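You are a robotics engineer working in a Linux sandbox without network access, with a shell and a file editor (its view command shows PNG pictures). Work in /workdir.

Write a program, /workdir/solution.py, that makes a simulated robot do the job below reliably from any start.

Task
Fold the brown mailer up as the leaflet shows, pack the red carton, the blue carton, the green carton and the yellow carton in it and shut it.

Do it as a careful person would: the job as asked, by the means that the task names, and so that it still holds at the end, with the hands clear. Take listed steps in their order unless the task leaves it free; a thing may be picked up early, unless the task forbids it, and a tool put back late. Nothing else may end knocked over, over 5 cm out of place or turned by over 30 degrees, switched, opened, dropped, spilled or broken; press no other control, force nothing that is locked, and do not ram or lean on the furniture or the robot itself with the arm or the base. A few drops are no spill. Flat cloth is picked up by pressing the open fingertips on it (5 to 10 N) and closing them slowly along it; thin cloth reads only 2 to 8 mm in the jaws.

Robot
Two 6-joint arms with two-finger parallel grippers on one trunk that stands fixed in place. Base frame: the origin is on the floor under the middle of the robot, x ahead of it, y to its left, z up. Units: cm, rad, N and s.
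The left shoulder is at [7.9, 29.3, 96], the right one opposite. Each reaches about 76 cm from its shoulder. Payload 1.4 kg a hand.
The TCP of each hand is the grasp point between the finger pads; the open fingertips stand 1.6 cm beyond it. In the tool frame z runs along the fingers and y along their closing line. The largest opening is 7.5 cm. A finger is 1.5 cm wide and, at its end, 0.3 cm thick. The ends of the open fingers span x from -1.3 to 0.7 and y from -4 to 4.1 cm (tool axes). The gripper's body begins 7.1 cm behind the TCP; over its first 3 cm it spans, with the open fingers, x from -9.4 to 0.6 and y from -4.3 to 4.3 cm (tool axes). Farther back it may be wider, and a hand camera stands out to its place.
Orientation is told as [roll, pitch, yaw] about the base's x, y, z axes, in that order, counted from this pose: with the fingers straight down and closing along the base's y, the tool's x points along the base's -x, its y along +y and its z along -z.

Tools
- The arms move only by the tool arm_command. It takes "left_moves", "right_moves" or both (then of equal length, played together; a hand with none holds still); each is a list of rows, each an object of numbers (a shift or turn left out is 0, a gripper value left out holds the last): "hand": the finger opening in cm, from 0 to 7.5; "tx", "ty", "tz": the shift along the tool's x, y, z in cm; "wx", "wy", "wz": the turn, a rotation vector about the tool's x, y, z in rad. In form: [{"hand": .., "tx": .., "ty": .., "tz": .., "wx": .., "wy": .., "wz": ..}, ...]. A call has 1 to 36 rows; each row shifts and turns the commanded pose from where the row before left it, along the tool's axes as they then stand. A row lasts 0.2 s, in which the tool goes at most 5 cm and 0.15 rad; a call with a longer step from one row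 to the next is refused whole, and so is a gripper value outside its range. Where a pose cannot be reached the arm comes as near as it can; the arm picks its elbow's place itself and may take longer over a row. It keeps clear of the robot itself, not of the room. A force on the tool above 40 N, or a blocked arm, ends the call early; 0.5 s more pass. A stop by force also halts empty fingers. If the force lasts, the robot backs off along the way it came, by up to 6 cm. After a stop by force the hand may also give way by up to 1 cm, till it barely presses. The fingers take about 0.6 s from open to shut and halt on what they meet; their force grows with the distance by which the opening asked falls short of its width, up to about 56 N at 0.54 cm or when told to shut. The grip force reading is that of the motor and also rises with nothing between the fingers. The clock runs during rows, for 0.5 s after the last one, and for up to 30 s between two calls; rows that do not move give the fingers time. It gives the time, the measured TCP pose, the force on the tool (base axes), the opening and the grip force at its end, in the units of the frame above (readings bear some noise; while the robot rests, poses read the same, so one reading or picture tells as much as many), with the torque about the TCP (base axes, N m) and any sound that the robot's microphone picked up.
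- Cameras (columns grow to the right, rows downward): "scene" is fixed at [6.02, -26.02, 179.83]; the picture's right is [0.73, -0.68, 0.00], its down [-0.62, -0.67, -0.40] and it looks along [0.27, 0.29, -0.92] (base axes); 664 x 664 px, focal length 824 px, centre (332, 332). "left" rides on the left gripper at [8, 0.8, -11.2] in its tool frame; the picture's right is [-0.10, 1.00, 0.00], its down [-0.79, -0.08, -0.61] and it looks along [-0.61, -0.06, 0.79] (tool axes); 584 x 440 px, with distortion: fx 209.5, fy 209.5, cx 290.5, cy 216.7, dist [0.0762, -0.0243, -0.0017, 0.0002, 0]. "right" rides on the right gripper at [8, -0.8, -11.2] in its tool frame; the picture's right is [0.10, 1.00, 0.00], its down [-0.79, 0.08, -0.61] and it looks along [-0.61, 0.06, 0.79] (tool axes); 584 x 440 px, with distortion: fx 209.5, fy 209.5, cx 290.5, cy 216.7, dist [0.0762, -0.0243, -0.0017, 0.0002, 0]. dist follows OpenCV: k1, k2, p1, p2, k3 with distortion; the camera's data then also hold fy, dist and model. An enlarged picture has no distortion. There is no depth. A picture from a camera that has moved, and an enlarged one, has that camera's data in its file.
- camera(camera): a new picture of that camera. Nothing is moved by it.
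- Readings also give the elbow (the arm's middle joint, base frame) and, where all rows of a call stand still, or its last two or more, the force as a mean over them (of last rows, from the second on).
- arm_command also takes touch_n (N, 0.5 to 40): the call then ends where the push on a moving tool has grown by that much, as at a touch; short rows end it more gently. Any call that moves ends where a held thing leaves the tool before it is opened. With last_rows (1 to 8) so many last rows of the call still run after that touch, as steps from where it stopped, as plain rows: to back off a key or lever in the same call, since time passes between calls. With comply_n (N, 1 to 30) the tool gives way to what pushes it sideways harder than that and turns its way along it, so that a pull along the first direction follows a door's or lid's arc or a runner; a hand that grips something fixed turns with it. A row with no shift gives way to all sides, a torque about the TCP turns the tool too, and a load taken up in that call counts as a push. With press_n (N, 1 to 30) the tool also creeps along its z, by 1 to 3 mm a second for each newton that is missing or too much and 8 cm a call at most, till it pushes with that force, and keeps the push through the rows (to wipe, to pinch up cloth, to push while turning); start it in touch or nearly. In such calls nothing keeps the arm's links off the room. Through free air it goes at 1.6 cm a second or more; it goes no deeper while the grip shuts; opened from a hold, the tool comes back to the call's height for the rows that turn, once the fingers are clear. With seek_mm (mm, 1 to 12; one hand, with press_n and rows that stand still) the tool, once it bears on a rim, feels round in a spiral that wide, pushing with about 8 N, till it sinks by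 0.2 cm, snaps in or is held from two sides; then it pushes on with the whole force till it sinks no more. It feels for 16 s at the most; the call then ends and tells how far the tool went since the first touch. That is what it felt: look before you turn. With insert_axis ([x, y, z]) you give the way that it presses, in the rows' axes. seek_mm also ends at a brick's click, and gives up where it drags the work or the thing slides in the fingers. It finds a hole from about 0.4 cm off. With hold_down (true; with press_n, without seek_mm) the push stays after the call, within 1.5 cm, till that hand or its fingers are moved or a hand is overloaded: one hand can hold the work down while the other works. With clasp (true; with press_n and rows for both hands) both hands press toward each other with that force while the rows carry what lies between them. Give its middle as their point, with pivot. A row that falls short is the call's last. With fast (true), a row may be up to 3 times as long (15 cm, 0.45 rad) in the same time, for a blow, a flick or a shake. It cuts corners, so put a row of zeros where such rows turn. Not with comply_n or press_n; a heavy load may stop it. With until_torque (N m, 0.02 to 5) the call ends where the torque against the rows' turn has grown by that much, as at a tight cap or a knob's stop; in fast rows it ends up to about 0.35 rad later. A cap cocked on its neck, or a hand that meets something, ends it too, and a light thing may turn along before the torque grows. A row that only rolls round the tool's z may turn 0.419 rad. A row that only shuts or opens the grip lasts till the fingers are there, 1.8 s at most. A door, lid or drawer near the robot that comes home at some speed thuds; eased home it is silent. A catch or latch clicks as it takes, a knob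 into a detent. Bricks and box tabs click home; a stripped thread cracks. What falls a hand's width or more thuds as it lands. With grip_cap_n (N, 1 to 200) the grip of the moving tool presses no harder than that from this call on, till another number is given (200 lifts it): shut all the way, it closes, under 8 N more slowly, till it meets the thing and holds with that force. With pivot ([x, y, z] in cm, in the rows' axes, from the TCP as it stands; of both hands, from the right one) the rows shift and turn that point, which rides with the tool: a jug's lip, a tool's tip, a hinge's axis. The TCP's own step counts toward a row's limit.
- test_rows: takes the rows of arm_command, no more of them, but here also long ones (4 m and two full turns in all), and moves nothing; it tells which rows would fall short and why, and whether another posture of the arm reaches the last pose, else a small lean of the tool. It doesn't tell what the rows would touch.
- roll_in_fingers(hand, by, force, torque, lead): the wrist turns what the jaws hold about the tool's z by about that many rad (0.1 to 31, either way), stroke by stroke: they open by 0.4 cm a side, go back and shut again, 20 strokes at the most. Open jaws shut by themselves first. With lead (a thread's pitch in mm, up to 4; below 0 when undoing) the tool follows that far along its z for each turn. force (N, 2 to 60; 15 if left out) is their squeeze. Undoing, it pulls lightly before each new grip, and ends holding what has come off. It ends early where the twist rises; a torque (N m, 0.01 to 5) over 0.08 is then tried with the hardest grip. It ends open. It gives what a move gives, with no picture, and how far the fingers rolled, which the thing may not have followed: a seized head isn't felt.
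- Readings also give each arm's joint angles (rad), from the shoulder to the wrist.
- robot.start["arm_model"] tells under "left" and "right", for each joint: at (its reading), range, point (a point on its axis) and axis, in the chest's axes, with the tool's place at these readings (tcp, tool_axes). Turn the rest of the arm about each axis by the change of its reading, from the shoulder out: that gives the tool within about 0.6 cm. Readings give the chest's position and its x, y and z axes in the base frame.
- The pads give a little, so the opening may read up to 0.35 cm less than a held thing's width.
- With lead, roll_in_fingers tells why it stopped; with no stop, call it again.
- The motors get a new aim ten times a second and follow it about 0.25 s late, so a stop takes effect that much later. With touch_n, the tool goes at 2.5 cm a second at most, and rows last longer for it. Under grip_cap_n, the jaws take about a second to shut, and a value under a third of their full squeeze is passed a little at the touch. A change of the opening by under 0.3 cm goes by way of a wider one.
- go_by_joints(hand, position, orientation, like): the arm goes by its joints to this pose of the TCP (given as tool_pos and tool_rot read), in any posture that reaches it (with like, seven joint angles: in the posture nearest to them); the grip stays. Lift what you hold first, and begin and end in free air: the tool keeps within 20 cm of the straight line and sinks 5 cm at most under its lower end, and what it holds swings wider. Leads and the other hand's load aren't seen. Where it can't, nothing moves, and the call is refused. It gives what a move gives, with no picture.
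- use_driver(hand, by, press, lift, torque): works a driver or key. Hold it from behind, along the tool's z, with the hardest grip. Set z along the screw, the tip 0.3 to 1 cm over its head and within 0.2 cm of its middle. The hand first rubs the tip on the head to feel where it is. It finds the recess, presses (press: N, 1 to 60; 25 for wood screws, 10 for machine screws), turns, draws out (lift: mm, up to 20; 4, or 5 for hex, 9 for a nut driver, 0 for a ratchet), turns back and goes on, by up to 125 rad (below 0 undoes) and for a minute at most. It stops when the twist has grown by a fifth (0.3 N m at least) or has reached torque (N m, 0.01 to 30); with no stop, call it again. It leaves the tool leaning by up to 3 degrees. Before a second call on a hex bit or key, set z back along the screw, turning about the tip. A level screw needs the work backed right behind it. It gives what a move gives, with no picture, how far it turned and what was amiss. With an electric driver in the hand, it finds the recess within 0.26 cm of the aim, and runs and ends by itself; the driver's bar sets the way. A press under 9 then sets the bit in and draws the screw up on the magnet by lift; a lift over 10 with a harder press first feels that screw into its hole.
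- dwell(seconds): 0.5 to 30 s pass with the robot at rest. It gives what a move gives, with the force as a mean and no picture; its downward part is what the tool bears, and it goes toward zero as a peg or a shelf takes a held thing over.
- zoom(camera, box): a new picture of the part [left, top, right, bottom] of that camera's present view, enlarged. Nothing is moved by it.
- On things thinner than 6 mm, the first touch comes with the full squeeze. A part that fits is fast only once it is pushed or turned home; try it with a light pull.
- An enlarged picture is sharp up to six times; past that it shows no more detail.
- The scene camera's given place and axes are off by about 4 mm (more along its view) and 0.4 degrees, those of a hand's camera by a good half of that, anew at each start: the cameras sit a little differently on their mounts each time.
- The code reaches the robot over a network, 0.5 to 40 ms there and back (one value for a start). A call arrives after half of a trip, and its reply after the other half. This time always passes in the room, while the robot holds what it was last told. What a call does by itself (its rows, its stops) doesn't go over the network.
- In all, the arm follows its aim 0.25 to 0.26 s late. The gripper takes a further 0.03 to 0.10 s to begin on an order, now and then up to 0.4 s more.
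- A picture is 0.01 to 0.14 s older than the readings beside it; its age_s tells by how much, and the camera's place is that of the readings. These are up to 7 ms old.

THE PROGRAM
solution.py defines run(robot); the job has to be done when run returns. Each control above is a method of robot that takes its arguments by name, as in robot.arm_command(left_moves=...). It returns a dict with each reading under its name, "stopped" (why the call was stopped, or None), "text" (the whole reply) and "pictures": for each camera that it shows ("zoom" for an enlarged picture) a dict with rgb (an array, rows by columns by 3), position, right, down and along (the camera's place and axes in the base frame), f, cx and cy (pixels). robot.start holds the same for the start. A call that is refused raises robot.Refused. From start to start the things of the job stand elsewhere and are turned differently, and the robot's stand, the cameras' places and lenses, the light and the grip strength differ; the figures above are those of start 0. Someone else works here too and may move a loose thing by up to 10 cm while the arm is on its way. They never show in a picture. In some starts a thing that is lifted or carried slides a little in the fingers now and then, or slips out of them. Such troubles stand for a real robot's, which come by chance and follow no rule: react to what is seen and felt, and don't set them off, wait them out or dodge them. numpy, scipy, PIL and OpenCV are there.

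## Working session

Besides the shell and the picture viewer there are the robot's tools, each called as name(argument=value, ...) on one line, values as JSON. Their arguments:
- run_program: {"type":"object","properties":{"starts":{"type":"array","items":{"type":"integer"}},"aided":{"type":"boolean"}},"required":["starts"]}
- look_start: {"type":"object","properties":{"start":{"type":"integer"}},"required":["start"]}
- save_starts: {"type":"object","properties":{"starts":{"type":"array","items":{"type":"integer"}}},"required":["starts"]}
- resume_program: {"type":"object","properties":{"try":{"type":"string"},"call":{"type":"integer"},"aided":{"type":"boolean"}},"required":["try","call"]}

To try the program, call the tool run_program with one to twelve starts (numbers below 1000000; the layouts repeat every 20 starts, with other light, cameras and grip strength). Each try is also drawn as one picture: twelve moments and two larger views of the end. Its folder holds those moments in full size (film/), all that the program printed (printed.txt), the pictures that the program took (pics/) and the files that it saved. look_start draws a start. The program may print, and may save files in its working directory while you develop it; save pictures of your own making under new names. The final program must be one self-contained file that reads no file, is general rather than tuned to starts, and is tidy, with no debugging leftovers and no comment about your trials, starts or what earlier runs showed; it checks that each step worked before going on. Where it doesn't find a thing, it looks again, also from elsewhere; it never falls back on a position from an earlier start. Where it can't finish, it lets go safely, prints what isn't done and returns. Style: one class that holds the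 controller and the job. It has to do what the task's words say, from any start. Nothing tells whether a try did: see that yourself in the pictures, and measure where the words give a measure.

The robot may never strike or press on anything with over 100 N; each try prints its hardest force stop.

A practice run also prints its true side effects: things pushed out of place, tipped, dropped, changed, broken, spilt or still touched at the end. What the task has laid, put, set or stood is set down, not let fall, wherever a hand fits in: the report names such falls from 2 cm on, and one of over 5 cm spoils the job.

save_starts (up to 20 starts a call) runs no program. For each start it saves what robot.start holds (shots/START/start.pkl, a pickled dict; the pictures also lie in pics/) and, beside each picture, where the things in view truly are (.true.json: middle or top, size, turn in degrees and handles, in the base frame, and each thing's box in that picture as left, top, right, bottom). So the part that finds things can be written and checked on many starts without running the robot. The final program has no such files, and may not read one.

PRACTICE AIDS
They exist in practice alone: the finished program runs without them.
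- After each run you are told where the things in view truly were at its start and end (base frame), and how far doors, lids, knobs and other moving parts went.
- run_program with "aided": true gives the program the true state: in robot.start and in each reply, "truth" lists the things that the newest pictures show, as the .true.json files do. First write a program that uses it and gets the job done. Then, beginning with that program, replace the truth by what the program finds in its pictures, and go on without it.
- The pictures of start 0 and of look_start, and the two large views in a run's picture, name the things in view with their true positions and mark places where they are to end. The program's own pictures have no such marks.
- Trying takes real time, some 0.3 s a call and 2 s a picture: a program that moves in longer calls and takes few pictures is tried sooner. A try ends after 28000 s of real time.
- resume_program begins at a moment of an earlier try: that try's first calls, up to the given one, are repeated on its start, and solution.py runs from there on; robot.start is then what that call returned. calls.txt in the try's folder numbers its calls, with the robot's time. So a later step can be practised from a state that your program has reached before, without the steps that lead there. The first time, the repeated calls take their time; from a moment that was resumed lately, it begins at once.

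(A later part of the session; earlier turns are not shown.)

run_program(starts=[20,33,40,48,52,53,41,43,44,45,47,55], aided=true)

```text
start 20: the program ran to its end; ended at 1013 s after 665 calls; force stops 0; side effects: none; picture: runs/079_start20/film.png
truly, at the start (base frame, cm): brown mailer middle [23.4, 1.6, 74.1], turned -111.0 degrees; red carton middle [45.8, 15.9, 75.0], turned -175.0 degrees; brown mailer inside top [23.8, 1.4, 74.3], turned -111.0 degrees; blue carton middle [39.7, -17.5, 75.0], turned -94.0 degrees; green carton middle [49.7, 22.9, 75.0], turned 155.0 degrees; yellow carton middle [50.1, -17.6, 75.0], turned -53.0 degrees; brown mailer right lid wing middle [34.6, -13.1, 74.1], turned to 0.0 degrees (shut 90.0, open 0.0); brown mailer right back ear middle [26.8, -11.2, 74.1], turned to 0.0 degrees (shut 90.0, open 0.0); brown mailer lid middle [38.0, -4.1, 74.1], turned to -0.0 degrees (shut 90.0, open 0.0); brown mailer back wall middle [30.8, -1.3, 74.1], turned to -0.0 degrees (shut 90.0, open 0.0); brown mailer right outer wall middle [19.2, -9.2, 74.1], turned to -0.0 degrees (shut 90.0, open 0.0); brown mailer right wall top middle [18.1, -12.1, 74.1], turned to -0.0 degrees (shut 90.0, open 0.0); brown mailer right inner wall middle [17.0, -14.9, 74.1], turned to -0.0 degrees (shut 90.0, open 0.0); brown mailer tuck flap middle [44.9, -6.8, 74.1], turned to -0.0 degrees (shut 90.0, open 0.0); brown mailer left lid wing middle [41.6, 4.9, 74.1], turned to 0.0 degrees (shut 90.0, open 0.0); brown mailer left back ear middle [34.5, 8.8, 74.1], turned to 0.0 degrees (shut 90.0, open 0.0)
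truly, at the end (base frame, cm): brown mailer middle [33.3, 0.7, 74.1], turned -88.0 degrees; brown mailer inside top [33.7, 0.7, 74.3], turned -88.0 degrees; blue carton middle [31.8, -3.2, 75.3], turned -88.0 degrees; yellow carton middle [36.4, -3.0, 75.3], turned -86.0 degrees; brown mailer left wall top middle [33.0, 9.2, 79.7], turned to 81.5 degrees (shut 90.0, open 0.0); brown mailer right wall top middle [33.5, -7.8, 79.7], turned to 80.6 degrees (shut 90.0, open 0.0); brown mailer left outer wall middle [33.0, 9.5, 76.9], turned to 89.5 degrees (shut 90.0, open 0.0); brown mailer right outer wall middle [33.5, -8.2, 76.9], turned to 89.6 degrees (shut 90.0, open 0.0); brown mailer left inner wall middle [33.0, 8.8, 77.1], turned to 97.7 degrees (shut 90.0, open 0.0); brown mailer left back ear middle [35.8, 9.3, 76.7], turned to 89.5 degrees (shut 90.0, open 0.0); brown mailer left front ear middle [29.9, 9.1, 76.9], turned to 89.4 degrees (shut 90.0, open 0.0); brown mailer right front ear middle [30.5, -7.9, 76.9], turned to 89.4 degrees (shut 90.0, open 0.0); brown mailer right inner wall middle [33.5, -7.5, 77.1], turned to 98.6 degrees (shut 90.0, open 0.0); brown mailer left lid wing middle [33.1, 8.2, 77.4], turned to 94.6 degrees (shut 90.0, open 0.0); brown mailer right lid wing middle [33.6, -6.9, 77.4], turned to 94.2 degrees (shut 90.0, open 0.0); brown mailer right back ear middle [36.4, -7.7, 76.7], turned to 89.5 degrees (shut 90.0, open 0.0)
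truly, parts that move: brown mailer right lid wing turns from 90 (shut) to 0 (open) degrees: 0 at the start, 0 to 164 on the way, 94.2 at the end; brown mailer right back ear turns from 90 (shut) to 0 (open) degrees: 0 at the start, -21 to 148.8 on the way, 89.5 at the end; brown mailer lid turns from 90 (shut) to 0 (open) degrees: -0 at the start, -3 to 91.3 on the way, 91.3 at the end; brown mailer back wall turns from 90 (shut) to 0 (open) degrees: -0 at the start, -0.1 to 152.3 on the way, 91.4 at the end; brown mailer right outer wall turns from 90 (shut) to 0 (open) degrees: -0 at the start, -0 to 90.5 on the way, 89.6 at the end; brown mailer right wall top turns from 90 (shut) to 0 (open) degrees: -0 at the start, -1 to 99.1 on the way, 80.6 at the end; brown mailer right inner wall turns from 90 (shut) to 0 (open) degrees: -0 at the start, -0 to 111.7 on the way, 98.6 at the end; brown mailer tuck flap turns from 90 (shut) to 0 (open) degrees: -0 at the start, -0 to 125.9 on the way, 88.2 at the end

start 33: the program ran to its end; ended at 969 s after 631 calls; force stops 0; side effects: none; picture: runs/079_start33/film.png
truly, at the start (base frame, cm): brown mailer middle [29.3, 9.2, 74.1], turned -120.0 degrees; red carton middle [45.3, 19.9, 75.0], turned -70.0 degrees; brown mailer inside top [29.7, 9.0, 74.3], turned -120.0 degrees; blue carton middle [40.2, -19.1, 75.0], turned 75.0 degrees; green carton middle [51.7, 22.2, 75.0], turned -101.0 degrees; yellow carton middle [48.0, -14.7, 75.0], turned 172.0 degrees; brown mailer right back ear middle [30.8, -3.9, 74.1], turned to 0.0 degrees (shut 90.0, open 0.0); brown mailer left outer wall middle [35.1, 19.3, 74.1], turned to -0.0 degrees (shut 90.0, open 0.0); brown mailer right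 wall top middle [22.1, -3.5, 74.1], turned to -0.0 degrees (shut 90.0, open 0.0); brown mailer left wall top middle [36.6, 22.0, 74.1], turned to -0.0 degrees (shut 90.0, open 0.0); brown mailer right outer wall middle [23.6, -0.8, 74.1], turned to -0.0 degrees (shut 90.0, open 0.0); brown mailer right inner wall middle [20.6, -6.1, 74.1], turned to -0.0 degrees (shut 90.0, open 0.0); brown mailer left back ear middle [41.4, 14.7, 74.1], turned to 0.0 degrees (shut 90.0, open 0.0); brown mailer left inner wall middle [38.1, 24.6, 74.1], turned to -0.0 degrees (shut 90.0, open 0.0); brown mailer right lid wing middle [38.2, -7.0, 74.1], turned to 0.0 degrees (shut 90.0, open 0.0); brown mailer left front ear middle [27.9, 22.4, 74.1], turned to -0.0 degrees (shut 90.0, open 0.0)
truly, at the end (base frame, cm): brown mailer middle [33.6, 7.8, 74.1], turned -88.0 degrees; red carton middle [36.6, 11.4, 75.3], turned -88.0 degrees; brown mailer inside top [34.0, 7.8, 74.3], turned -88.0 degrees; blue carton middle [36.7, 4.3, 75.3], turned 89.0 degrees; yellow carton middle [32.1, 4.4, 75.3], turned -86.0 degrees; brown mailer right wall top middle [33.8, -0.7, 79.7], turned to 82.0 degrees (shut 90.0, open 0.0); brown mailer left wall top middle [33.3, 16.3, 79.7], turned to 81.2 degrees (shut 90.0, open 0.0); brown mailer right outer wall middle [33.8, -1.0, 76.9], turned to 89.5 degrees (shut 90.0, open 0.0); brown mailer left outer wall middle [33.3, 16.7, 76.9], turned to 89.5 degrees (shut 90.0, open 0.0); brown mailer right front ear middle [30.7, -0.8, 76.9], turned to 89.4 degrees (shut 90.0, open 0.0); brown mailer right inner wall middle [33.8, -0.3, 77.1], turned to 97.1 degrees (shut 90.0, open 0.0); brown mailer left inner wall middle [33.3, 16.0, 77.1], turned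 to 97.9 degrees (shut 90.0, open 0.0); brown mailer right back ear middle [36.6, -0.6, 76.7], turned to 89.5 degrees (shut 90.0, open 0.0); brown mailer left back ear middle [36.2, 16.4, 76.7], turned to 89.5 degrees (shut 90.0, open 0.0); brown mailer right lid wing middle [33.8, 0.3, 77.4], turned to 94.3 degrees (shut 90.0, open 0.0); brown mailer left front ear middle [30.2, 16.2, 76.9], turned to 89.4 degrees (shut 90.0, open 0.0)
truly, parts that move: brown mailer right back ear turns from 90 (shut) to 0 (open) degrees: 0 at the start, -19.7 to 145.8 on the way, 89.5 at the end; brown mailer left outer wall turns from 90 (shut) to 0 (open) degrees: -0 at the start, -0.2 to 90.5 on the way, 89.5 at the end; brown mailer right wall top turns from 90 (shut) to 0 (open) degrees: -0 at the start, -0.9 to 98.7 on the way, 82 at the end; brown mailer left wall top turns from 90 (shut) to 0 (open) degrees: -0 at the start, -1 to 99.1 on the way, 81.2 at the end; brown mailer right outer wall turns from 90 (shut) to 0 (open) degrees: -0 at the start, -0.1 to 90.5 on the way, 89.5 at the end; brown mailer right inner wall turns from 90 (shut) to 0 (open) degrees: -0 at the start, -0 to 111.3 on the way, 97.1 at the end; brown mailer left back ear turns from 90 (shut) to 0 (open) degrees: 0 at the start, -42.8 to 142.4 on the way, 89.5 at the end; brown mailer left inner wall turns from 90 (shut) to 0 (open) degrees: -0 at the start, -0 to 112 on the way, 97.9 at the end

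start 40: the program ran to its end; ended at 1055 s after 723 calls; force stops 0; side effects: none; picture: runs/079_start40/film.png
truly, at the start (base frame, cm): brown mailer middle [23.4, 1.6, 74.1], turned -111.0 degrees; red carton middle [45.8, 15.9, 75.0], turned -175.0 degrees; brown mailer inside top [23.8, 1.4, 74.3], turned -111.0 degrees; blue carton middle [39.7, -17.5, 75.0], turned -94.0 degrees; green carton middle [49.7, 22.9, 75.0], turned 155.0 degrees; yellow carton middle [50.1, -17.6, 75.0], turned -53.0 degrees; brown mailer right lid wing middle [34.6, -13.1, 74.1], turned to 0.0 degrees (shut 90.0, open 0.0); brown mailer right back ear middle [26.8, -11.2, 74.1], turned to 0.0 degrees (shut 90.0, open 0.0); brown mailer left inner wall middle [29.8, 18.1, 74.1], turned to -0.0 degrees (shut 90.0, open 0.0); brown mailer left wall top middle [28.7, 15.3, 74.1], turned to -0.0 degrees (shut 90.0, open 0.0); brown mailer back wall middle [30.8, -1.3, 74.1], turned to -0.0 degrees (shut 90.0, open 0.0); brown mailer lid middle [38.0, -4.1, 74.1], turned to -0.0 degrees (shut 90.0, open 0.0); brown mailer left outer wall middle [27.6, 12.4, 74.1], turned to -0.0 degrees (shut 90.0, open 0.0); brown mailer left back ear middle [34.5, 8.8, 74.1], turned to 0.0 degrees (shut 90.0, open 0.0); brown mailer right outer wall middle [19.2, -9.2, 74.1], turned to -0.0 degrees (shut 90.0, open 0.0); brown mailer right wall top middle [18.1, -12.1, 74.1], turned to -0.0 degrees (shut 90.0, open 0.0)
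truly, at the end (base frame, cm): brown mailer middle [34.3, -0.1, 74.1], turned -93.0 degrees; brown mailer inside top [34.7, -0.1, 74.3], turned -93.0 degrees; blue carton middle [32.5, -3.7, 75.3], turned 86.0 degrees; yellow carton middle [37.0, -3.9, 75.3], turned -91.0 degrees; brown mailer left wall top middle [34.7, 8.4, 79.7], turned to 87.1 degrees (shut 90.0, open 0.0); brown mailer right wall top middle [33.8, -8.6, 79.7], turned to 80.8 degrees (shut 90.0, open 0.0); brown mailer left outer wall middle [34.7, 8.8, 76.9], turned to 89.5 degrees (shut 90.0, open 0.0); brown mailer left front ear middle [31.5, 8.6, 77.0], turned to 89.4 degrees (shut 90.0, open 0.0); brown mailer right outer wall middle [33.8, -8.9, 76.9], turned to 89.6 degrees (shut 90.0, open 0.0); brown mailer left inner wall middle [34.7, 8.1, 77.0], turned to 92.1 degrees (shut 90.0, open 0.0); brown mailer left lid wing middle [34.7, 7.5, 77.4], turned to 92.2 degrees (shut 90.0, open 0.0); brown mailer left back ear middle [37.6, 8.3, 76.7], turned to 89.4 degrees (shut 90.0, open 0.0); brown mailer right back ear middle [36.7, -8.7, 76.7], turned to 89.5 degrees (shut 90.0, open 0.0); brown mailer right inner wall middle [33.9, -8.2, 77.1], turned to 98.3 degrees (shut 90.0, open 0.0); brown mailer right front ear middle [30.6, -8.4, 77.0], turned to 89.4 degrees (shut 90.0, open 0.0); brown mailer right lid wing middle [34.0, -7.6, 77.4], turned to 95.1 degrees (shut 90.0, open 0.0)
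truly, parts that move: brown mailer right lid wing turns from 90 (shut) to 0 (open) degrees: 0 at the start, 0 to 165.6 on the way, 95.1 at the end; brown mailer right back ear turns from 90 (shut) to 0 (open) degrees: 0 at the start, -16.7 to 146.9 on the way, 89.5 at the end; brown mailer left inner wall turns from 90 (shut) to 0 (open) degrees: -0 at the start, -0 to 111.2 on the way, 92.1 at the end; brown mailer left wall top turns from 90 (shut) to 0 (open) degrees: -0 at the start, -1 to 98.2 on the way, 87.1 at the end; brown mailer back wall turns from 90 (shut) to 0 (open) degrees: -0 at the start, -0 to 149.9 on the way, 91.4 at the end; brown mailer lid turns from 90 (shut) to 0 (open) degrees: -0 at the start, -4.2 to 91.3 on the way, 91.3 at the end; brown mailer left outer wall turns from 90 (shut) to 0 (open) degrees: -0 at the start, -0 to 90.5 on the way, 89.5 at the end; brown mailer left back ear turns from 90 (shut) to 0 (open) degrees: 0 at the start, -36.8 to 146.7 on the way, 89.4 at the end

start 48: the program ran to its end; ended at 1044 s after 698 calls; force stops 0; side effects: none; picture: runs/079_start48/film.png
truly, at the start (base frame, cm): brown mailer middle [29.9, 7.9, 74.1], turned -100.0 degrees; red carton middle [50.1, 27.5, 75.0], turned -148.0 degrees; brown mailer inside top [30.3, 7.9, 74.3], turned -100.0 degrees; blue carton middle [42.4, -10.4, 75.0], turned 145.0 degrees; green carton middle [59.4, 37.2, 75.0], turned -179.0 degrees; yellow carton middle [53.3, -9.3, 75.0], turned -28.0 degrees; brown mailer left inner wall middle [32.8, 25.4, 74.1], turned to -0.0 degrees (shut 90.0, open 0.0); brown mailer left wall top middle [32.3, 22.4, 74.1], turned to -0.0 degrees (shut 90.0, open 0.0); brown mailer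 left outer wall middle [31.8, 19.4, 74.1], turned to -0.0 degrees (shut 90.0, open 0.0); brown mailer left front ear middle [24.0, 19.8, 74.1], turned to -0.0 degrees (shut 90.0, open 0.0); brown mailer left back ear middle [39.3, 17.2, 74.1], turned to 0.0 degrees (shut 90.0, open 0.0); brown mailer front wall middle [22.1, 9.2, 74.1], turned to 0.0 degrees (shut 90.0, open 0.0); brown mailer left lid wing middle [47.0, 14.9, 74.1], turned to 0.0 degrees (shut 90.0, open 0.0); brown mailer back wall middle [37.7, 6.6, 74.1], turned to -0.0 degrees (shut 90.0, open 0.0); brown mailer lid middle [45.3, 5.3, 74.1], turned to -0.0 degrees (shut 90.0, open 0.0); brown mailer right front ear middle [20.4, -1.4, 74.1], turned to -0.0 degrees (shut 90.0, open 0.0)
truly, at the end (base frame, cm): brown mailer middle [35.6, 3.8, 74.1], turned -87.0 degrees; red carton middle [38.6, 7.7, 75.3], turned 93.0 degrees; brown mailer inside top [36.0, 3.8, 74.3], turned -87.0 degrees; blue carton middle [38.9, 0.5, 75.3], turned 93.0 degrees; green carton middle [34.0, 7.4, 75.3], turned 93.0 degrees; yellow carton middle [33.7, 0.1, 75.3], turned 93.0 degrees; brown mailer right wall top middle [36.0, -4.8, 79.7], turned to 80.2 degrees (shut 90.0, open 0.0); brown mailer left wall top middle [35.1, 12.3, 79.7], turned to 82.1 degrees (shut 90.0, open 0.0); brown mailer right outer wall middle [36.0, -5.1, 76.9], turned to 89.6 degrees (shut 90.0, open 0.0); brown mailer right front ear middle [32.9, -4.9, 76.9], turned to 89.4 degrees (shut 90.0, open 0.0); brown mailer left outer wall middle [35.1, 12.6, 76.9], turned to 89.5 degrees (shut 90.0, open 0.0); brown mailer right inner wall middle [36.0, -4.4, 77.1], turned to 99.0 degrees (shut 90.0, open 0.0); brown mailer right lid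 wing middle [36.0, -3.8, 77.4], turned to 92.5 degrees (shut 90.0, open 0.0); brown mailer right back ear middle [38.9, -4.6, 76.7], turned to 89.5 degrees (shut 90.0, open 0.0); brown mailer left back ear middle [38.0, 12.4, 76.7], turned to 89.5 degrees (shut 90.0, open 0.0); brown mailer left inner wall middle [35.1, 11.9, 77.1], turned to 97.1 degrees (shut 90.0, open 0.0)
truly, parts that move: brown mailer left inner wall turns from 90 (shut) to 0 (open) degrees: -0 at the start, -0 to 110.9 on the way, 97.1 at the end; brown mailer left wall top turns from 90 (shut) to 0 (open) degrees: -0 at the start, -0 to 99.2 on the way, 82.1 at the end; brown mailer left outer wall turns from 90 (shut) to 0 (open) degrees: -0 at the start, -0 to 90.5 on the way, 89.5 at the end; brown mailer left front ear turns from 90 (shut) to 0 (open) degrees: -0 at the start, -33.2 to 144.2 on the way, 89.4 at the end; brown mailer left back ear turns from 90 (shut) to 0 (open) degrees: 0 at the start, -22.5 to 143.7 on the way, 89.5 at the end; brown mailer front wall turns from 90 (shut) to 0 (open) degrees: 0 at the start, 0 to 149.9 on the way, 85.9 at the end; brown mailer left lid wing turns from 90 (shut) to 0 (open) degrees: 0 at the start, 0 to 161.5 on the way, 92.5 at the end; brown mailer back wall turns from 90 (shut) to 0 (open) degrees: -0 at the start, -0.1 to 153 on the way, 91.4 at the end

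start 52: the program ran to its end; ended at 30 s after 16 calls; force stops 0; side effects: none; picture: runs/079_start52/film.png
truly, at the start (base frame, cm): brown mailer middle [27.7, 10.7, 74.1], turned -103.0 degrees; red carton middle [42.8, 28.2, 75.0], turned 33.0 degrees; brown mailer inside top [28.1, 10.6, 74.3], turned -103.0 degrees; blue carton middle [36.8, -13.5, 75.0], turned -172.0 degrees; green carton middle [55.4, 18.9, 75.0], turned 92.0 degrees; yellow carton middle [51.9, -12.0, 75.0], turned 164.0 degrees; brown mailer left wall top middle [31.1, 25.0, 74.1], turned to -0.0 degrees (shut 90.0, open 0.0); brown mailer left outer wall middle [30.4, 22.0, 74.1], turned to -0.0 degrees (shut 90.0, open 0.0); brown mailer left inner wall middle [31.8, 27.9, 74.1], turned to -0.0 degrees (shut 90.0, open 0.0); brown mailer left back ear middle [37.7, 19.3, 74.1], turned to 0.0 degrees (shut 90.0, open 0.0); brown mailer left front ear middle [22.6, 22.9, 74.1], turned to -0.0 degrees (shut 90.0, open 0.0); brown mailer left lid wing middle [45.2, 16.5, 74.1], turned to 0.0 degrees (shut 90.0, open 0.0); brown mailer back wall middle [35.4, 8.8, 74.1], turned to -0.0 degrees (shut 90.0, open 0.0); brown mailer front wall middle [20.1, 12.5, 74.1], turned to 0.0 degrees (shut 90.0, open 0.0); brown mailer lid middle [42.9, 7.1, 74.1], turned to -0.0 degrees (shut 90.0, open 0.0); brown mailer right back ear middle [32.8, -1.6, 74.1], turned to 0.0 degrees (shut 90.0, open 0.0)
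truly, at the end (base frame, cm): brown mailer middle [27.7, 10.7, 74.1], turned -103.0 degrees; red carton middle [42.8, 28.2, 75.0], turned 33.0 degrees; brown mailer inside top [28.1, 10.6, 74.3], turned -103.0 degrees; blue carton middle [36.8, -13.5, 75.0], turned -172.0 degrees; green carton middle [55.4, 18.9, 75.0], turned 92.0 degrees; yellow carton middle [51.9, -12.0, 75.0], turned 164.0 degrees; brown mailer left wall top middle [31.1, 25.0, 74.1], turned to -0.0 degrees (shut 90.0, open 0.0); brown mailer left outer wall middle [30.4, 22.0, 74.1], turned to -0.0 degrees (shut 90.0, open 0.0); brown mailer left inner wall middle [31.8, 27.9, 74.1], turned to -0.0 degrees (shut 90.0, open 0.0); brown mailer left back ear middle [37.7, 19.3, 74.1], turned to 0.0 degrees (shut 90.0, open 0.0); brown mailer left front ear middle [22.6, 22.9, 74.1], turned to -0.0 degrees (shut 90.0, open 0.0); brown mailer left lid wing middle [45.2, 16.5, 74.1], turned to 0.0 degrees (shut 90.0, open 0.0); brown mailer back wall middle [35.4, 8.8, 74.1], turned to -0.0 degrees (shut 90.0, open 0.0); brown mailer front wall middle [20.1, 12.5, 74.1], turned to 0.0 degrees (shut 90.0, open 0.0); brown mailer right inner wall middle [23.7, -6.5, 74.1], turned to -0.0 degrees (shut 90.0, open 0.0); brown mailer lid middle [42.9, 7.1, 74.1], turned to -0.0 degrees (shut 90.0, open 0.0)
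truly, parts that move: brown mailer left wall top turns from 90 (shut) to 0 (open) degrees: -0 at the start, -0 to -0 on the way, -0 at the end; brown mailer left outer wall turns from 90 (shut) to 0 (open) degrees: -0 at the start, -0 to -0 on the way, -0 at the end; brown mailer left inner wall turns from 90 (shut) to 0 (open) degrees: -0 at the start, -0 to -0 on the way, -0 at the end; brown mailer left back ear turns from 90 (shut) to 0 (open) degrees: 0 at the start, 0 to 0 on the way, 0 at the end; brown mailer left front ear turns from 90 (shut) to 0 (open) degrees: -0 at the start, -0 to -0 on the way, -0 at the end; brown mailer left lid wing turns from 90 (shut) to 0 (open) degrees: 0 at the start, 0 to 0 on the way, 0 at the end; brown mailer back wall turns from 90 (shut) to 0 (open) degrees: -0 at the start, -0 to -0 on the way, -0 at the end; brown mailer front wall turns from 90 (shut) to 0 (open) degrees: 0 at the start, 0 to 0 on the way, 0 at the end

start 53: the program ran to its end; ended at 922 s after 613 calls; force stops 0; side effects: none; picture: runs/079_start53/film.png
truly, at the start (base frame, cm): brown mailer middle [29.3, 9.2, 74.1], turned -120.0 degrees; red carton middle [45.3, 19.9, 75.0], turned -70.0 degrees; brown mailer inside top [29.7, 9.0, 74.3], turned -120.0 degrees; blue carton middle [40.2, -19.1, 75.0], turned 75.0 degrees; green carton middle [51.7, 22.2, 75.0], turned -101.0 degrees; yellow carton middle [48.0, -14.7, 75.0], turned 172.0 degrees; brown mailer left inner wall middle [38.1, 24.6, 74.1], turned to -0.0 degrees (shut 90.0, open 0.0); brown mailer left wall top middle [36.6, 22.0, 74.1], turned to -0.0 degrees (shut 90.0, open 0.0); brown mailer left outer wall middle [35.1, 19.3, 74.1], turned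 to -0.0 degrees (shut 90.0, open 0.0); brown mailer left front ear middle [27.9, 22.4, 74.1], turned to -0.0 degrees (shut 90.0, open 0.0); brown mailer left back ear middle [41.4, 14.7, 74.1], turned to 0.0 degrees (shut 90.0, open 0.0); brown mailer front wall middle [22.5, 13.1, 74.1], turned to 0.0 degrees (shut 90.0, open 0.0); brown mailer left lid wing middle [47.8, 9.9, 74.1], turned to 0.0 degrees (shut 90.0, open 0.0); brown mailer back wall middle [36.2, 5.3, 74.1], turned to -0.0 degrees (shut 90.0, open 0.0); brown mailer lid middle [42.9, 1.5, 74.1], turned to -0.0 degrees (shut 90.0, open 0.0); brown mailer right front ear middle [17.3, 3.8, 74.1], turned to -0.0 degrees (shut 90.0, open 0.0)
truly, at the end (base frame, cm): brown mailer middle [34.1, 7.8, 74.1], turned -88.0 degrees; red carton middle [33.8, 11.1, 75.3], turned -88.0 degrees; brown mailer inside top [34.5, 7.8, 74.3], turned -88.0 degrees; blue carton middle [37.4, 4.2, 75.3], turned 91.0 degrees; yellow carton middle [32.6, 4.1, 75.3], turned -87.0 degrees; brown mailer right wall top middle [34.4, -0.7, 79.7], turned to 80.0 degrees (shut 90.0, open 0.0); brown mailer left wall top middle [33.9, 16.3, 79.7], turned to 80.2 degrees (shut 90.0, open 0.0); brown mailer right outer wall middle [34.4, -1.1, 76.9], turned to 89.6 degrees (shut 90.0, open 0.0); brown mailer right front ear middle [31.2, -0.8, 76.9], turned to 89.4 degrees (shut 90.0, open 0.0); brown mailer right inner wall middle [34.4, -0.4, 77.1], turned to 99.1 degrees (shut 90.0, open 0.0); brown mailer left outer wall middle [33.9, 16.6, 76.9], turned to 89.6 degrees (shut 90.0, open 0.0); brown mailer right back ear middle [37.2, -0.6, 76.7], turned to 89.5 degrees (shut 90.0, open 0.0); brown mailer right lid wing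 middle [34.4, 0.2, 77.4], turned to 94.0 degrees (shut 90.0, open 0.0); brown mailer left back ear middle [36.7, 16.4, 76.7], turned to 89.5 degrees (shut 90.0, open 0.0); brown mailer left inner wall middle [33.9, 15.9, 77.1], turned to 99.0 degrees (shut 90.0, open 0.0); brown mailer left front ear middle [30.7, 16.2, 76.9], turned to 89.4 degrees (shut 90.0, open 0.0)
truly, parts that move: brown mailer left inner wall turns from 90 (shut) to 0 (open) degrees: -0 at the start, -0 to 109.5 on the way, 99 at the end; brown mailer left wall top turns from 90 (shut) to 0 (open) degrees: -0 at the start, -1 to 98.2 on the way, 80.2 at the end; brown mailer left outer wall turns from 90 (shut) to 0 (open) degrees: -0 at the start, -0.4 to 90.5 on the way, 89.6 at the end; brown mailer left front ear turns from 90 (shut) to 0 (open) degrees: -0 at the start, -28.5 to 149.9 on the way, 89.4 at the end; brown mailer left back ear turns from 90 (shut) to 0 (open) degrees: 0 at the start, -51.7 to 145.3 on the way, 89.5 at the end; brown mailer front wall turns from 90 (shut) to 0 (open) degrees: 0 at the start, 0 to 149 on the way, 85 at the end; brown mailer left lid wing turns from 90 (shut) to 0 (open) degrees: 0 at the start, -1.3 to 163.9 on the way, 94.1 at the end; brown mailer back wall turns from 90 (shut) to 0 (open) degrees: -0 at the start, -0 to 154 on the way, 91.4 at the end

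start 41: the program ran to its end; ended at 965 s after 633 calls; force stops 0; side effects: none; picture: runs/079_start41/film.png
truly, at the start (base frame, cm): brown mailer middle [37.9, 5.3, 74.1], turned -81.0 degrees; red carton middle [59.8, 25.9, 75.0], turned -102.0 degrees; brown mailer inside top [38.3, 5.3, 74.3], turned -81.0 degrees; blue carton middle [51.1, -10.8, 75.0], turned -111.0 degrees; green carton middle [66.2, 14.7, 75.0], turned -64.0 degrees; yellow carton middle [58.8, -12.0, 75.0], turned 82.0 degrees; brown mailer left front ear middle [28.4, 14.6, 74.1], turned to -0.0 degrees (shut 90.0, open 0.0); brown mailer left outer wall middle [36.0, 16.7, 74.1], turned to -0.0 degrees (shut 90.0, open 0.0); brown mailer left wall top middle [35.4, 19.8, 74.1], turned to -0.0 degrees (shut 90.0, open 0.0); brown mailer right front ear middle [32.0, -6.6, 74.1], turned to -0.0 degrees (shut 90.0, open 0.0); brown mailer left inner wall middle [35.0, 22.7, 74.1], turned to -0.0 degrees (shut 90.0, open 0.0); brown mailer front wall middle [30.1, 4.0, 74.1], turned to 0.0 degrees (shut 90.0, open 0.0); brown mailer left back ear middle [43.8, 17.1, 74.1], turned to 0.0 degrees (shut 90.0, open 0.0); brown mailer right outer wall middle [39.8, -6.2, 74.1], turned to -0.0 degrees (shut 90.0, open 0.0); brown mailer right wall top middle [40.3, -9.2, 74.1], turned to -0.0 degrees (shut 90.0, open 0.0); brown mailer right inner wall middle [40.8, -12.2, 74.1], turned to -0.0 degrees (shut 90.0, open 0.0)
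truly, at the end (base frame, cm): brown mailer middle [37.9, 2.2, 74.1], turned -89.0 degrees; brown mailer inside top [38.3, 2.2, 74.3], turned -89.0 degrees; blue carton middle [40.9, 6.0, 75.3], turned -91.0 degrees; green carton middle [36.8, -1.4, 75.3], turned -86.0 degrees; yellow carton middle [41.1, -1.4, 75.3], turned 88.0 degrees; brown mailer right wall top middle [38.1, -6.3, 79.7], turned to 80.8 degrees (shut 90.0, open 0.0); brown mailer left wall top middle [37.7, 10.7, 79.7], turned to 81.8 degrees (shut 90.0, open 0.0); brown mailer right outer wall middle [38.1, -6.6, 76.9], turned to 89.6 degrees (shut 90.0, open 0.0); brown mailer left outer wall middle [37.7, 11.1, 76.9], turned to 89.5 degrees (shut 90.0, open 0.0); brown mailer right front ear middle [35.0, -6.4, 76.9], turned to 89.4 degrees (shut 90.0, open 0.0); brown mailer right inner wall middle [38.1, -5.9, 77.1], turned to 98.3 degrees (shut 90.0, open 0.0); brown mailer right back ear middle [41.0, -6.2, 76.7], turned to 89.5 degrees (shut 90.0, open 0.0); brown mailer right lid wing middle [38.2, -5.4, 77.4], turned to 93.7 degrees (shut 90.0, open 0.0); brown mailer left inner wall middle [37.7, 10.3, 77.1], turned to 97.4 degrees (shut 90.0, open 0.0); brown mailer left back ear middle [40.6, 10.8, 76.7], turned to 89.5 degrees (shut 90.0, open 0.0); brown mailer left front ear middle [34.6, 10.6, 76.9], turned to 89.4 degrees (shut 90.0, open 0.0)
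truly, parts that move: brown mailer left front ear turns from 90 (shut) to 0 (open) degrees: -0 at the start, -31.5 to 144.3 on the way, 89.4 at the end; brown mailer left outer wall turns from 90 (shut) to 0 (open) degrees: -0 at the start, -0 to 90.5 on the way, 89.5 at the end; brown mailer left wall top turns from 90 (shut) to 0 (open) degrees: -0 at the start, -0 to 98.1 on the way, 81.8 at the end; brown mailer right front ear turns from 90 (shut) to 0 (open) degrees: -0 at the start, -31.5 to 145.5 on the way, 89.4 at the end; brown mailer left inner wall turns from 90 (shut) to 0 (open) degrees: -0 at the start, -0 to 110.9 on the way, 97.4 at the end; brown mailer front wall turns from 90 (shut) to 0 (open) degrees: 0 at the start, 0 to 149.4 on the way, 85 at the end; brown mailer left back ear turns from 90 (shut) to 0 (open) degrees: 0 at the start, -8.6 to 142.4 on the way, 89.5 at the end; brown mailer right outer wall turns from 90 (shut) to 0 (open) degrees: -0 at the start, -0.2 to 90.5 on the way, 89.6 at the end

start 43: the program ran to its end; ended at 980 s after 642 calls; force stops 0; side effects: none; picture: runs/079_start43/film.png
truly, at the start (base frame, cm): brown mailer middle [33.4, 13.6, 74.1], turned -90.0 degrees; red carton middle [42.4, 36.0, 75.0], turned 20.0 degrees; brown mailer inside top [33.8, 13.6, 74.3], turned -90.0 degrees; blue carton middle [49.9, -8.8, 75.0], turned -11.0 degrees; green carton middle [50.6, 34.1, 75.0], turned 70.0 degrees; yellow carton middle [55.6, -0.5, 75.0], turned 110.0 degrees; brown mailer right inner wall middle [33.5, -4.1, 74.1], turned to -0.0 degrees (shut 90.0, open 0.0); brown mailer right wall top middle [33.5, -1.1, 74.1], turned to -0.0 degrees (shut 90.0, open 0.0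); brown mailer right front ear middle [25.7, 2.8, 74.1], turned to -0.0 degrees (shut 90.0, open 0.0); brown mailer right outer wall middle [33.5, 2.0, 74.1], turned to -0.0 degrees (shut 90.0, open 0.0); brown mailer left outer wall middle [33.3, 25.2, 74.1], turned to -0.0 degrees (shut 90.0, open 0.0); brown mailer left wall top middle [33.3, 28.3, 74.1], turned to -0.0 degrees (shut 90.0, open 0.0); brown mailer left front ear middle [25.6, 24.3, 74.1], turned to -0.0 degrees (shut 90.0, open 0.0); brown mailer left inner wall middle [33.3, 31.3, 74.1], turned to -0.0 degrees (shut 90.0, open 0.0); brown mailer right back ear middle [41.2, 2.9, 74.1], turned to 0.0 degrees (shut 90.0, open 0.0); brown mailer left back ear middle [41.1, 24.4, 74.1], turned to 0.0 degrees (shut 90.0, open 0.0)
truly, at the end (base frame, cm): brown mailer middle [37.8, 7.8, 74.1], turned -88.0 degrees; red carton middle [40.9, 11.4, 75.3], turned -89.0 degrees; brown mailer inside top [38.2, 7.8, 74.3], turned -88.0 degrees; blue carton middle [36.4, 4.4, 75.3], turned 93.0 degrees; green carton middle [37.6, 11.1, 75.3], turned -88.0 degrees; yellow carton middle [40.9, 4.9, 75.3], turned 97.0 degrees; brown mailer right wall top middle [38.1, -0.7, 79.7], turned to 81.0 degrees (shut 90.0, open 0.0); brown mailer left wall top middle [37.6, 16.3, 79.7], turned to 80.5 degrees (shut 90.0, open 0.0); brown mailer right outer wall middle [38.1, -1.0, 76.9], turned to 89.6 degrees (shut 90.0, open 0.0); brown mailer left outer wall middle [37.6, 16.7, 76.9], turned to 89.6 degrees (shut 90.0, open 0.0); brown mailer right front ear middle [35.0, -0.8, 76.9], turned to 89.4 degrees (shut 90.0, open 0.0); brown mailer right inner wall middle [38.1, -0.3, 77.1], turned to 98.2 degrees (shut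 90.0, open 0.0); brown mailer left inner wall middle [37.6, 15.9, 77.1], turned to 98.7 degrees (shut 90.0, open 0.0); brown mailer left back ear middle [40.4, 16.4, 76.7], turned to 89.5 degrees (shut 90.0, open 0.0); brown mailer left front ear middle [34.5, 16.2, 76.9], turned to 89.4 degrees (shut 90.0, open 0.0); brown mailer right back ear middle [41.0, -0.6, 76.7], turned to 89.5 degrees (shut 90.0, open 0.0)
truly, parts that move: brown mailer right inner wall turns from 90 (shut) to 0 (open) degrees: -0 at the start, -0 to 110.8 on the way, 98.2 at the end; brown mailer right wall top turns from 90 (shut) to 0 (open) degrees: -0 at the start, -0.9 to 98.3 on the way, 81 at the end; brown mailer right front ear turns from 90 (shut) to 0 (open) degrees: -0 at the start, -30.3 to 142.5 on the way, 89.4 at the end; brown mailer right outer wall turns from 90 (shut) to 0 (open) degrees: -0 at the start, -0.2 to 90.5 on the way, 89.6 at the end; brown mailer left outer wall turns from 90 (shut) to 0 (open) degrees: -0 at the start, -0 to 90.5 on the way, 89.6 at the end; brown mailer left wall top turns from 90 (shut) to 0 (open) degrees: -0 at the start, -0 to 98.3 on the way, 80.5 at the end; brown mailer left front ear turns from 90 (shut) to 0 (open) degrees: -0 at the start, -30.3 to 150.3 on the way, 89.4 at the end; brown mailer left inner wall turns from 90 (shut) to 0 (open) degrees: -0 at the start, -0 to 110.8 on the way, 98.7 at the end

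start 44: the program ran to its end; ended at 1074 s after 746 calls; force stops 0; side effects: none; picture: runs/079_start44/film.png
truly, at the start (base frame, cm): brown mailer middle [30.6, 5.4, 74.1], turned -69.0 degrees; red carton middle [32.4, 26.9, 75.0], turned 143.0 degrees; brown mailer inside top [31.0, 5.6, 74.3], turned -69.0 degrees; blue carton middle [42.4, -15.6, 75.0], turned -40.0 degrees; green carton middle [46.8, 29.3, 75.0], turned 56.0 degrees; yellow carton middle [54.5, -10.2, 75.0], turned 56.0 degrees; brown mailer left back ear middle [34.1, 18.2, 74.1], turned to 0.0 degrees (shut 90.0, open 0.0); brown mailer left wall top middle [25.4, 19.1, 74.1], turned to -0.0 degrees (shut 90.0, open 0.0); brown mailer left lid wing middle [41.8, 20.1, 74.1], turned to 0.0 degrees (shut 90.0, open 0.0); brown mailer left outer wall middle [26.5, 16.2, 74.1], turned to -0.0 degrees (shut 90.0, open 0.0); brown mailer left inner wall middle [24.3, 21.9, 74.1], turned to 0.0 degrees (shut 90.0, open 0.0); brown mailer back wall middle [38.0, 8.2, 74.1], turned to -0.0 degrees (shut 90.0, open 0.0); brown mailer lid middle [45.3, 11.0, 74.1], turned to -0.0 degrees (shut 90.0, open 0.0); brown mailer left front ear middle [19.6, 12.7, 74.1], turned to -0.0 degrees (shut 90.0, open 0.0); brown mailer tuck flap middle [52.1, 13.7, 74.1], turned to -0.0 degrees (shut 90.0, open 0.0); brown mailer front wall middle [23.3, 2.6, 74.1], turned to 0.0 degrees (shut 90.0, open 0.0)
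truly, at the end (base frame, cm): brown mailer middle [36.9, -1.3, 74.1], turned -92.0 degrees; red carton middle [40.0, 2.3, 75.3], turned 87.0 degrees; brown mailer inside top [37.3, -1.4, 74.3], turned -92.0 degrees; blue carton middle [39.9, -4.6, 75.3], turned 90.0 degrees; green carton middle [35.3, 2.4, 75.3], turned -92.0 degrees; yellow carton middle [35.0, -4.7, 75.3], turned 89.0 degrees; brown mailer left wall top middle [37.2, 7.2, 79.7], turned to 80.8 degrees (shut 90.0, open 0.0); brown mailer right wall top middle [36.6, -9.9, 79.7], turned to 81.7 degrees (shut 90.0, open 0.0); brown mailer left outer wall middle [37.2, 7.5, 76.9], turned to 89.6 degrees (shut 90.0, open 0.0); brown mailer left front ear middle [34.1, 7.3, 76.9], turned to 89.4 degrees (shut 90.0, open 0.0); brown mailer left inner wall middle [37.1, 6.8, 77.1], turned to 98.3 degrees (shut 90.0, open 0.0); brown mailer right outer wall middle [36.6, -10.2, 76.9], turned to 89.5 degrees (shut 90.0, open 0.0); brown mailer left lid wing middle [37.2, 6.3, 77.4], turned to 91.7 degrees (shut 90.0, open 0.0); brown mailer left back ear middle [40.0, 7.1, 76.7], turned to 89.5 degrees (shut 90.0, open 0.0); brown mailer right back ear middle [39.4, -9.9, 76.7], turned to 89.5 degrees (shut 90.0, open 0.0); brown mailer right inner wall middle [36.6, -9.5, 77.1], turned to 97.4 degrees (shut 90.0, open 0.0)
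truly, parts that move: brown mailer left back ear turns from 90 (shut) to 0 (open) degrees: 0 at the start, -17.8 to 143.6 on the way, 89.5 at the end; brown mailer left wall top turns from 90 (shut) to 0 (open) degrees: -0 at the start, -0.9 to 98.6 on the way, 80.8 at the end; brown mailer left lid wing turns from 90 (shut) to 0 (open) degrees: 0 at the start, 0 to 160 on the way, 91.7 at the end; brown mailer left outer wall turns from 90 (shut) to 0 (open) degrees: -0 at the start, -0 to 90.5 on the way, 89.6 at the end; brown mailer left inner wall turns from 90 (shut) to 0 (open) degrees: 0 at the start, 0 to 113.2 on the way, 98.3 at the end; brown mailer back wall turns from 90 (shut) to 0 (open) degrees: -0 at the start, -0.1 to 150.5 on the way, 91.4 at the end; brown mailer lid turns from 90 (shut) to 0 (open) degrees: -0 at the start, -2.6 to 91.3 on the way, 91.3 at the end; brown mailer left front ear turns from 90 (shut) to 0 (open) degrees: -0 at the start, -31.5 to 145.8 on the way, 89.4 at the end

start 45: the program ran to its end; ended at 967 s after 644 calls; force stops 0; side effects: none; picture: runs/079_start45/film.png
truly, at the start (base frame, cm): brown mailer middle [28.4, 12.2, 74.1], turned -108.0 degrees; red carton middle [43.8, 31.5, 75.0], turned 138.0 degrees; brown mailer inside top [28.8, 12.1, 74.3], turned -108.0 degrees; blue carton middle [54.0, -16.3, 75.0], turned 176.0 degrees; green carton middle [52.7, 26.7, 75.0], turned -38.0 degrees; yellow carton middle [39.6, -14.4, 75.0], turned -95.0 degrees; brown mailer right wall top middle [23.7, -1.7, 74.1], turned to -0.0 degrees (shut 90.0, open 0.0); brown mailer right outer wall middle [24.7, 1.2, 74.1], turned to -0.0 degrees (shut 90.0, open 0.0); brown mailer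 right inner wall middle [22.8, -4.6, 74.1], turned to -0.0 degrees (shut 90.0, open 0.0); brown mailer right back ear middle [32.3, -0.4, 74.1], turned to 0.0 degrees (shut 90.0, open 0.0); brown mailer right front ear middle [17.6, 4.5, 74.1], turned to -0.0 degrees (shut 90.0, open 0.0); brown mailer left outer wall middle [32.1, 23.2, 74.1], turned to -0.0 degrees (shut 90.0, open 0.0); brown mailer left wall top middle [33.0, 26.1, 74.1], turned to -0.0 degrees (shut 90.0, open 0.0); brown mailer right lid wing middle [40.2, -2.0, 74.1], turned to 0.0 degrees (shut 90.0, open 0.0); brown mailer left back ear middle [39.1, 19.9, 74.1], turned to 0.0 degrees (shut 90.0, open 0.0); brown mailer left inner wall middle [34.0, 29.0, 74.1], turned to -0.0 degrees (shut 90.0, open 0.0)
truly, at the end (base frame, cm): brown mailer middle [36.9, 1.1, 74.1], turned -87.0 degrees; red carton middle [39.7, 5.2, 75.3], turned 92.0 degrees; brown mailer inside top [37.3, 1.1, 74.3], turned -87.0 degrees; blue carton middle [40.0, -2.4, 75.3], turned -86.0 degrees; yellow carton middle [35.3, -2.5, 75.3], turned -86.0 degrees; brown mailer right wall top middle [37.4, -7.4, 79.7], turned to 81.4 degrees (shut 90.0, open 0.0); brown mailer left wall top middle [36.5, 9.6, 79.7], turned to 80.8 degrees (shut 90.0, open 0.0); brown mailer right outer wall middle [37.4, -7.7, 76.9], turned to 89.5 degrees (shut 90.0, open 0.0); brown mailer left outer wall middle [36.5, 10.0, 76.9], turned to 89.6 degrees (shut 90.0, open 0.0); brown mailer right front ear middle [34.3, -7.5, 76.9], turned to 89.4 degrees (shut 90.0, open 0.0); brown mailer left back ear middle [39.4, 9.8, 76.7], turned to 89.5 degrees (shut 90.0, open 0.0); brown mailer right inner wall middle [37.3, -7.0, 77.1],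 turned to 97.7 degrees (shut 90.0, open 0.0); brown mailer left inner wall middle [36.5, 9.3, 77.1], turned to 98.4 degrees (shut 90.0, open 0.0); brown mailer right lid wing middle [37.4, -6.5, 77.4], turned to 93.0 degrees (shut 90.0, open 0.0); brown mailer left lid wing middle [36.6, 8.7, 77.4], turned to 93.5 degrees (shut 90.0, open 0.0); brown mailer left front ear middle [33.4, 9.5, 76.9], turned to 89.4 degrees (shut 90.0, open 0.0)
truly, parts that move: brown mailer right wall top turns from 90 (shut) to 0 (open) degrees: -0 at the start, -1 to 98.7 on the way, 81.4 at the end; brown mailer right outer wall turns from 90 (shut) to 0 (open) degrees: -0 at the start, -0 to 90.5 on the way, 89.5 at the end; brown mailer right inner wall turns from 90 (shut) to 0 (open) degrees: -0 at the start, -0 to 110.9 on the way, 97.7 at the end; brown mailer right back ear turns from 90 (shut) to 0 (open) degrees: 0 at the start, -36.4 to 146.4 on the way, 89.5 at the end; brown mailer right front ear turns from 90 (shut) to 0 (open) degrees: -0 at the start, -32.3 to 148.3 on the way, 89.4 at the end; brown mailer left outer wall turns from 90 (shut) to 0 (open) degrees: -0 at the start, -0 to 90.5 on the way, 89.6 at the end; brown mailer left wall top turns from 90 (shut) to 0 (open) degrees: -0 at the start, -0 to 98.6 on the way, 80.8 at the end; brown mailer right lid wing turns from 90 (shut) to 0 (open) degrees: 0 at the start, 0 to 162.5 on the way, 93 at the end

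start 47: the program ran to its end; ended at 956 s after 639 calls; force stops 0; side effects: none; picture: runs/079_start47/film.png
truly, at the start (base frame, cm): brown mailer middle [33.9, -9.4, 74.1], turned -103.0 degrees; red carton middle [32.7, 15.1, 75.0], turned 103.0 degrees; brown mailer inside top [34.3, -9.5, 74.3], turned -103.0 degrees; blue carton middle [39.7, -30.4, 75.0], turned 135.0 degrees; green carton middle [54.3, 12.8, 75.0], turned 170.0 degrees; yellow carton middle [51.2, -30.7, 75.0], turned 10.0 degrees; brown mailer left front ear middle [28.8, 2.8, 74.1], turned to -0.0 degrees (shut 90.0, open 0.0); brown mailer left outer wall middle [36.5, 1.9, 74.1], turned to -0.0 degrees (shut 90.0, open 0.0); brown mailer left wall top middle [37.2, 4.9, 74.1], turned to -0.0 degrees (shut 90.0, open 0.0); brown mailer front wall middle [26.2, -7.6, 74.1], turned to 0.0 degrees (shut 90.0, open 0.0); brown mailer left inner wall middle [37.9, 7.9, 74.1], turned to -0.0 degrees (shut 90.0, open 0.0); brown mailer left back ear middle [43.9, -0.7, 74.1], turned to 0.0 degrees (shut 90.0, open 0.0); brown mailer right front ear middle [23.9, -18.1, 74.1], turned to -0.0 degrees (shut 90.0, open 0.0); brown mailer right outer wall middle [31.3, -20.7, 74.1], turned to -0.0 degrees (shut 90.0, open 0.0); brown mailer right wall top middle [30.6, -23.7, 74.1], turned to -0.0 degrees (shut 90.0, open 0.0); brown mailer right inner wall middle [29.9, -26.6, 74.1], turned to -0.0 degrees (shut 90.0, open 0.0)
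truly, at the end (base frame, cm): brown mailer middle [36.7, -1.4, 74.1], turned -90.0 degrees; red carton middle [39.8, 1.9, 75.3], turned 86.0 degrees; brown mailer inside top [37.1, -1.4, 74.3], turned -90.0 degrees; blue carton middle [40.0, -4.9, 75.3], turned -90.0 degrees; green carton middle [35.2, 2.4, 75.3], turned 90.0 degrees; yellow carton middle [35.2, -5.2, 75.3], turned 90.0 degrees; brown mailer left wall top middle [36.7, 7.1, 79.7], turned to 80.3 degrees (shut 90.0, open 0.0); brown mailer right wall top middle [36.7, -9.9, 79.7], turned to 80.7 degrees (shut 90.0, open 0.0); brown mailer left outer wall middle [36.7, 7.4, 76.9], turned to 89.6 degrees (shut 90.0, open 0.0); brown mailer left inner wall middle [36.7, 6.7, 77.1], turned to 98.8 degrees (shut 90.0, open 0.0); brown mailer right outer wall middle [36.7, -10.3, 76.9], turned to 89.6 degrees (shut 90.0, open 0.0); brown mailer left front ear middle [33.7, 7.1, 76.9], turned to 89.4 degrees (shut 90.0, open 0.0); brown mailer left back ear middle [39.6, 7.1, 76.7], turned to 89.5 degrees (shut 90.0, open 0.0); brown mailer left lid wing middle [36.8, 6.2, 77.4], turned to 92.8 degrees (shut 90.0, open 0.0); brown mailer right inner wall middle [36.7, -9.6, 77.1], turned to 98.5 degrees (shut 90.0, open 0.0); brown mailer right front ear middle [33.6, -9.9, 76.9], turned to 89.4 degrees (shut 90.0, open 0.0)
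truly, parts that move: brown mailer left front ear turns from 90 (shut) to 0 (open) degrees: -0 at the start, -31.4 to 148.2 on the way, 89.4 at the end; brown mailer left outer wall turns from 90 (shut) to 0 (open) degrees: -0 at the start, -0.6 to 90.5 on the way, 89.6 at the end; brown mailer left wall top turns from 90 (shut) to 0 (open) degrees: -0 at the start, -1 to 99 on the way, 80.3 at the end; brown mailer front wall turns from 90 (shut) to 0 (open) degrees: 0 at the start, 0 to 149.4 on the way, 86.5 at the end; brown mailer left inner wall turns from 90 (shut) to 0 (open) degrees: -0 at the start, -0 to 105.6 on the way, 98.8 at the end; brown mailer left back ear turns from 90 (shut) to 0 (open) degrees: 0 at the start, -51.2 to 141.9 on the way, 89.5 at the end; brown mailer right front ear turns from 90 (shut) to 0 (open) degrees: -0 at the start, -31.4 to 141.2 on the way, 89.4 at the end; brown mailer right outer wall turns from 90 (shut) to 0 (open) degrees: -0 at the start, -0 to 90.5 on the way, 89.6 at the end

start 55: the program ran to its end; ended at 995 s after 662 calls; force stops 0; side effects: none; picture: runs/079_start55/film.png
truly, at the start (base frame, cm): brown mailer middle [32.4, 8.0, 74.1], turned -105.0 degrees; red carton middle [56.8, 20.3, 75.0], turned 4.0 degrees; brown mailer inside top [32.8, 7.9, 74.3], turned -105.0 degrees; blue carton middle [61.2, -17.2, 75.0], turned -6.0 degrees; green carton middle [50.7, 29.9, 75.0], turned -166.0 degrees; yellow carton middle [58.9, -8.9, 75.0], turned 172.0 degrees; brown mailer left inner wall middle [36.8, 25.1, 74.1], turned to -0.0 degrees (shut 90.0, open 0.0); brown mailer left wall top middle [36.1, 22.2, 74.1], turned to -0.0 degrees (shut 90.0, open 0.0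); brown mailer left front ear middle [27.6, 20.3, 74.1], turned to -0.0 degrees (shut 90.0, open 0.0); brown mailer left outer wall middle [35.3, 19.2, 74.1], turned to -0.0 degrees (shut 90.0, open 0.0); brown mailer right inner wall middle [28.0, -9.1, 74.1], turned to -0.0 degrees (shut 90.0, open 0.0)
truly, at the end (base frame, cm): brown mailer middle [36.8, 0.5, 74.1], turned -88.0 degrees; brown mailer inside top [37.2, 0.5, 74.3], turned -88.0 degrees; blue carton middle [40.2, -2.6, 75.3], turned 92.0 degrees; green carton middle [39.9, 4.4, 75.3], turned 91.0 degrees; yellow carton middle [35.4, -3.0, 75.3], turned -87.0 degrees; brown mailer right wall top middle [37.1, -8.0, 79.7], turned to 81.1 degrees (shut 90.0, open 0.0); brown mailer left wall top middle [36.6, 9.1, 79.7], turned to 80.6 degrees (shut 90.0, open 0.0); brown mailer right outer wall middle [37.1, -8.3, 76.9], turned to 89.5 degrees (shut 90.0, open 0.0); brown mailer right front ear middle [34.0, -8.1, 76.9], turned to 89.4 degrees (shut 90.0, open 0.0); brown mailer right inner wall middle [37.1, -7.6, 77.1], turned to 98.0 degrees (shut 90.0, open 0.0); brown mailer left outer wall middle [36.5, 9.4, 76.9], turned to 89.6 degrees (shut 90.0, open 0.0); brown mailer right back ear middle [39.9, -7.9, 76.7], turned to 89.5 degrees (shut 90.0, open 0.0); brown mailer right lid wing middle [37.1, -7.0, 77.4], turned to 94.6 degrees (shut 90.0, open 0.0); brown mailer left inner wall middle [36.6, 8.7, 77.1], turned to 98.5 degrees (shut 90.0, open 0.0); brown mailer left back ear middle [39.4, 9.1, 76.7], turned to 89.5 degrees (shut 90.0, open 0.0); brown mailer left front ear middle [33.4, 8.9, 76.9], turned to 89.4 degrees (shut 90.0, open 0.0)
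truly, parts that move: brown mailer left inner wall turns from 90 (shut) to 0 (open) degrees: -0 at the start, -0 to 109.7 on the way, 98.5 at the end; brown mailer left wall top turns from 90 (shut) to 0 (open) degrees: -0 at the start, -0 to 99.2 on the way, 80.6 at the end; brown mailer left front ear turns from 90 (shut) to 0 (open) degrees: -0 at the start, -34.7 to 148 on the way, 89.4 at the end; brown mailer left outer wall turns from 90 (shut) to 0 (open) degrees: -0 at the start, -0 to 90.5 on the way, 89.6 at the end; brown mailer right inner wall turns from 90 (shut) to 0 (open) degrees: -0 at the start, -0 to 111.8 on the way, 98 at the end; brown mailer left back ear turns from 90 (shut) to 0 (open) degrees: 0 at the start, -18.8 to 142.4 on the way, 89.5 at the end; brown mailer front wall turns from 90 (shut) to 0 (open) degrees: 0 at the start, 0 to 150.4 on the way, 85.7 at the end; brown mailer right wall top turns from 90 (shut) to 0 (open) degrees: -0 at the start, -1 to 98.7 on the way, 81.1 at the end
```

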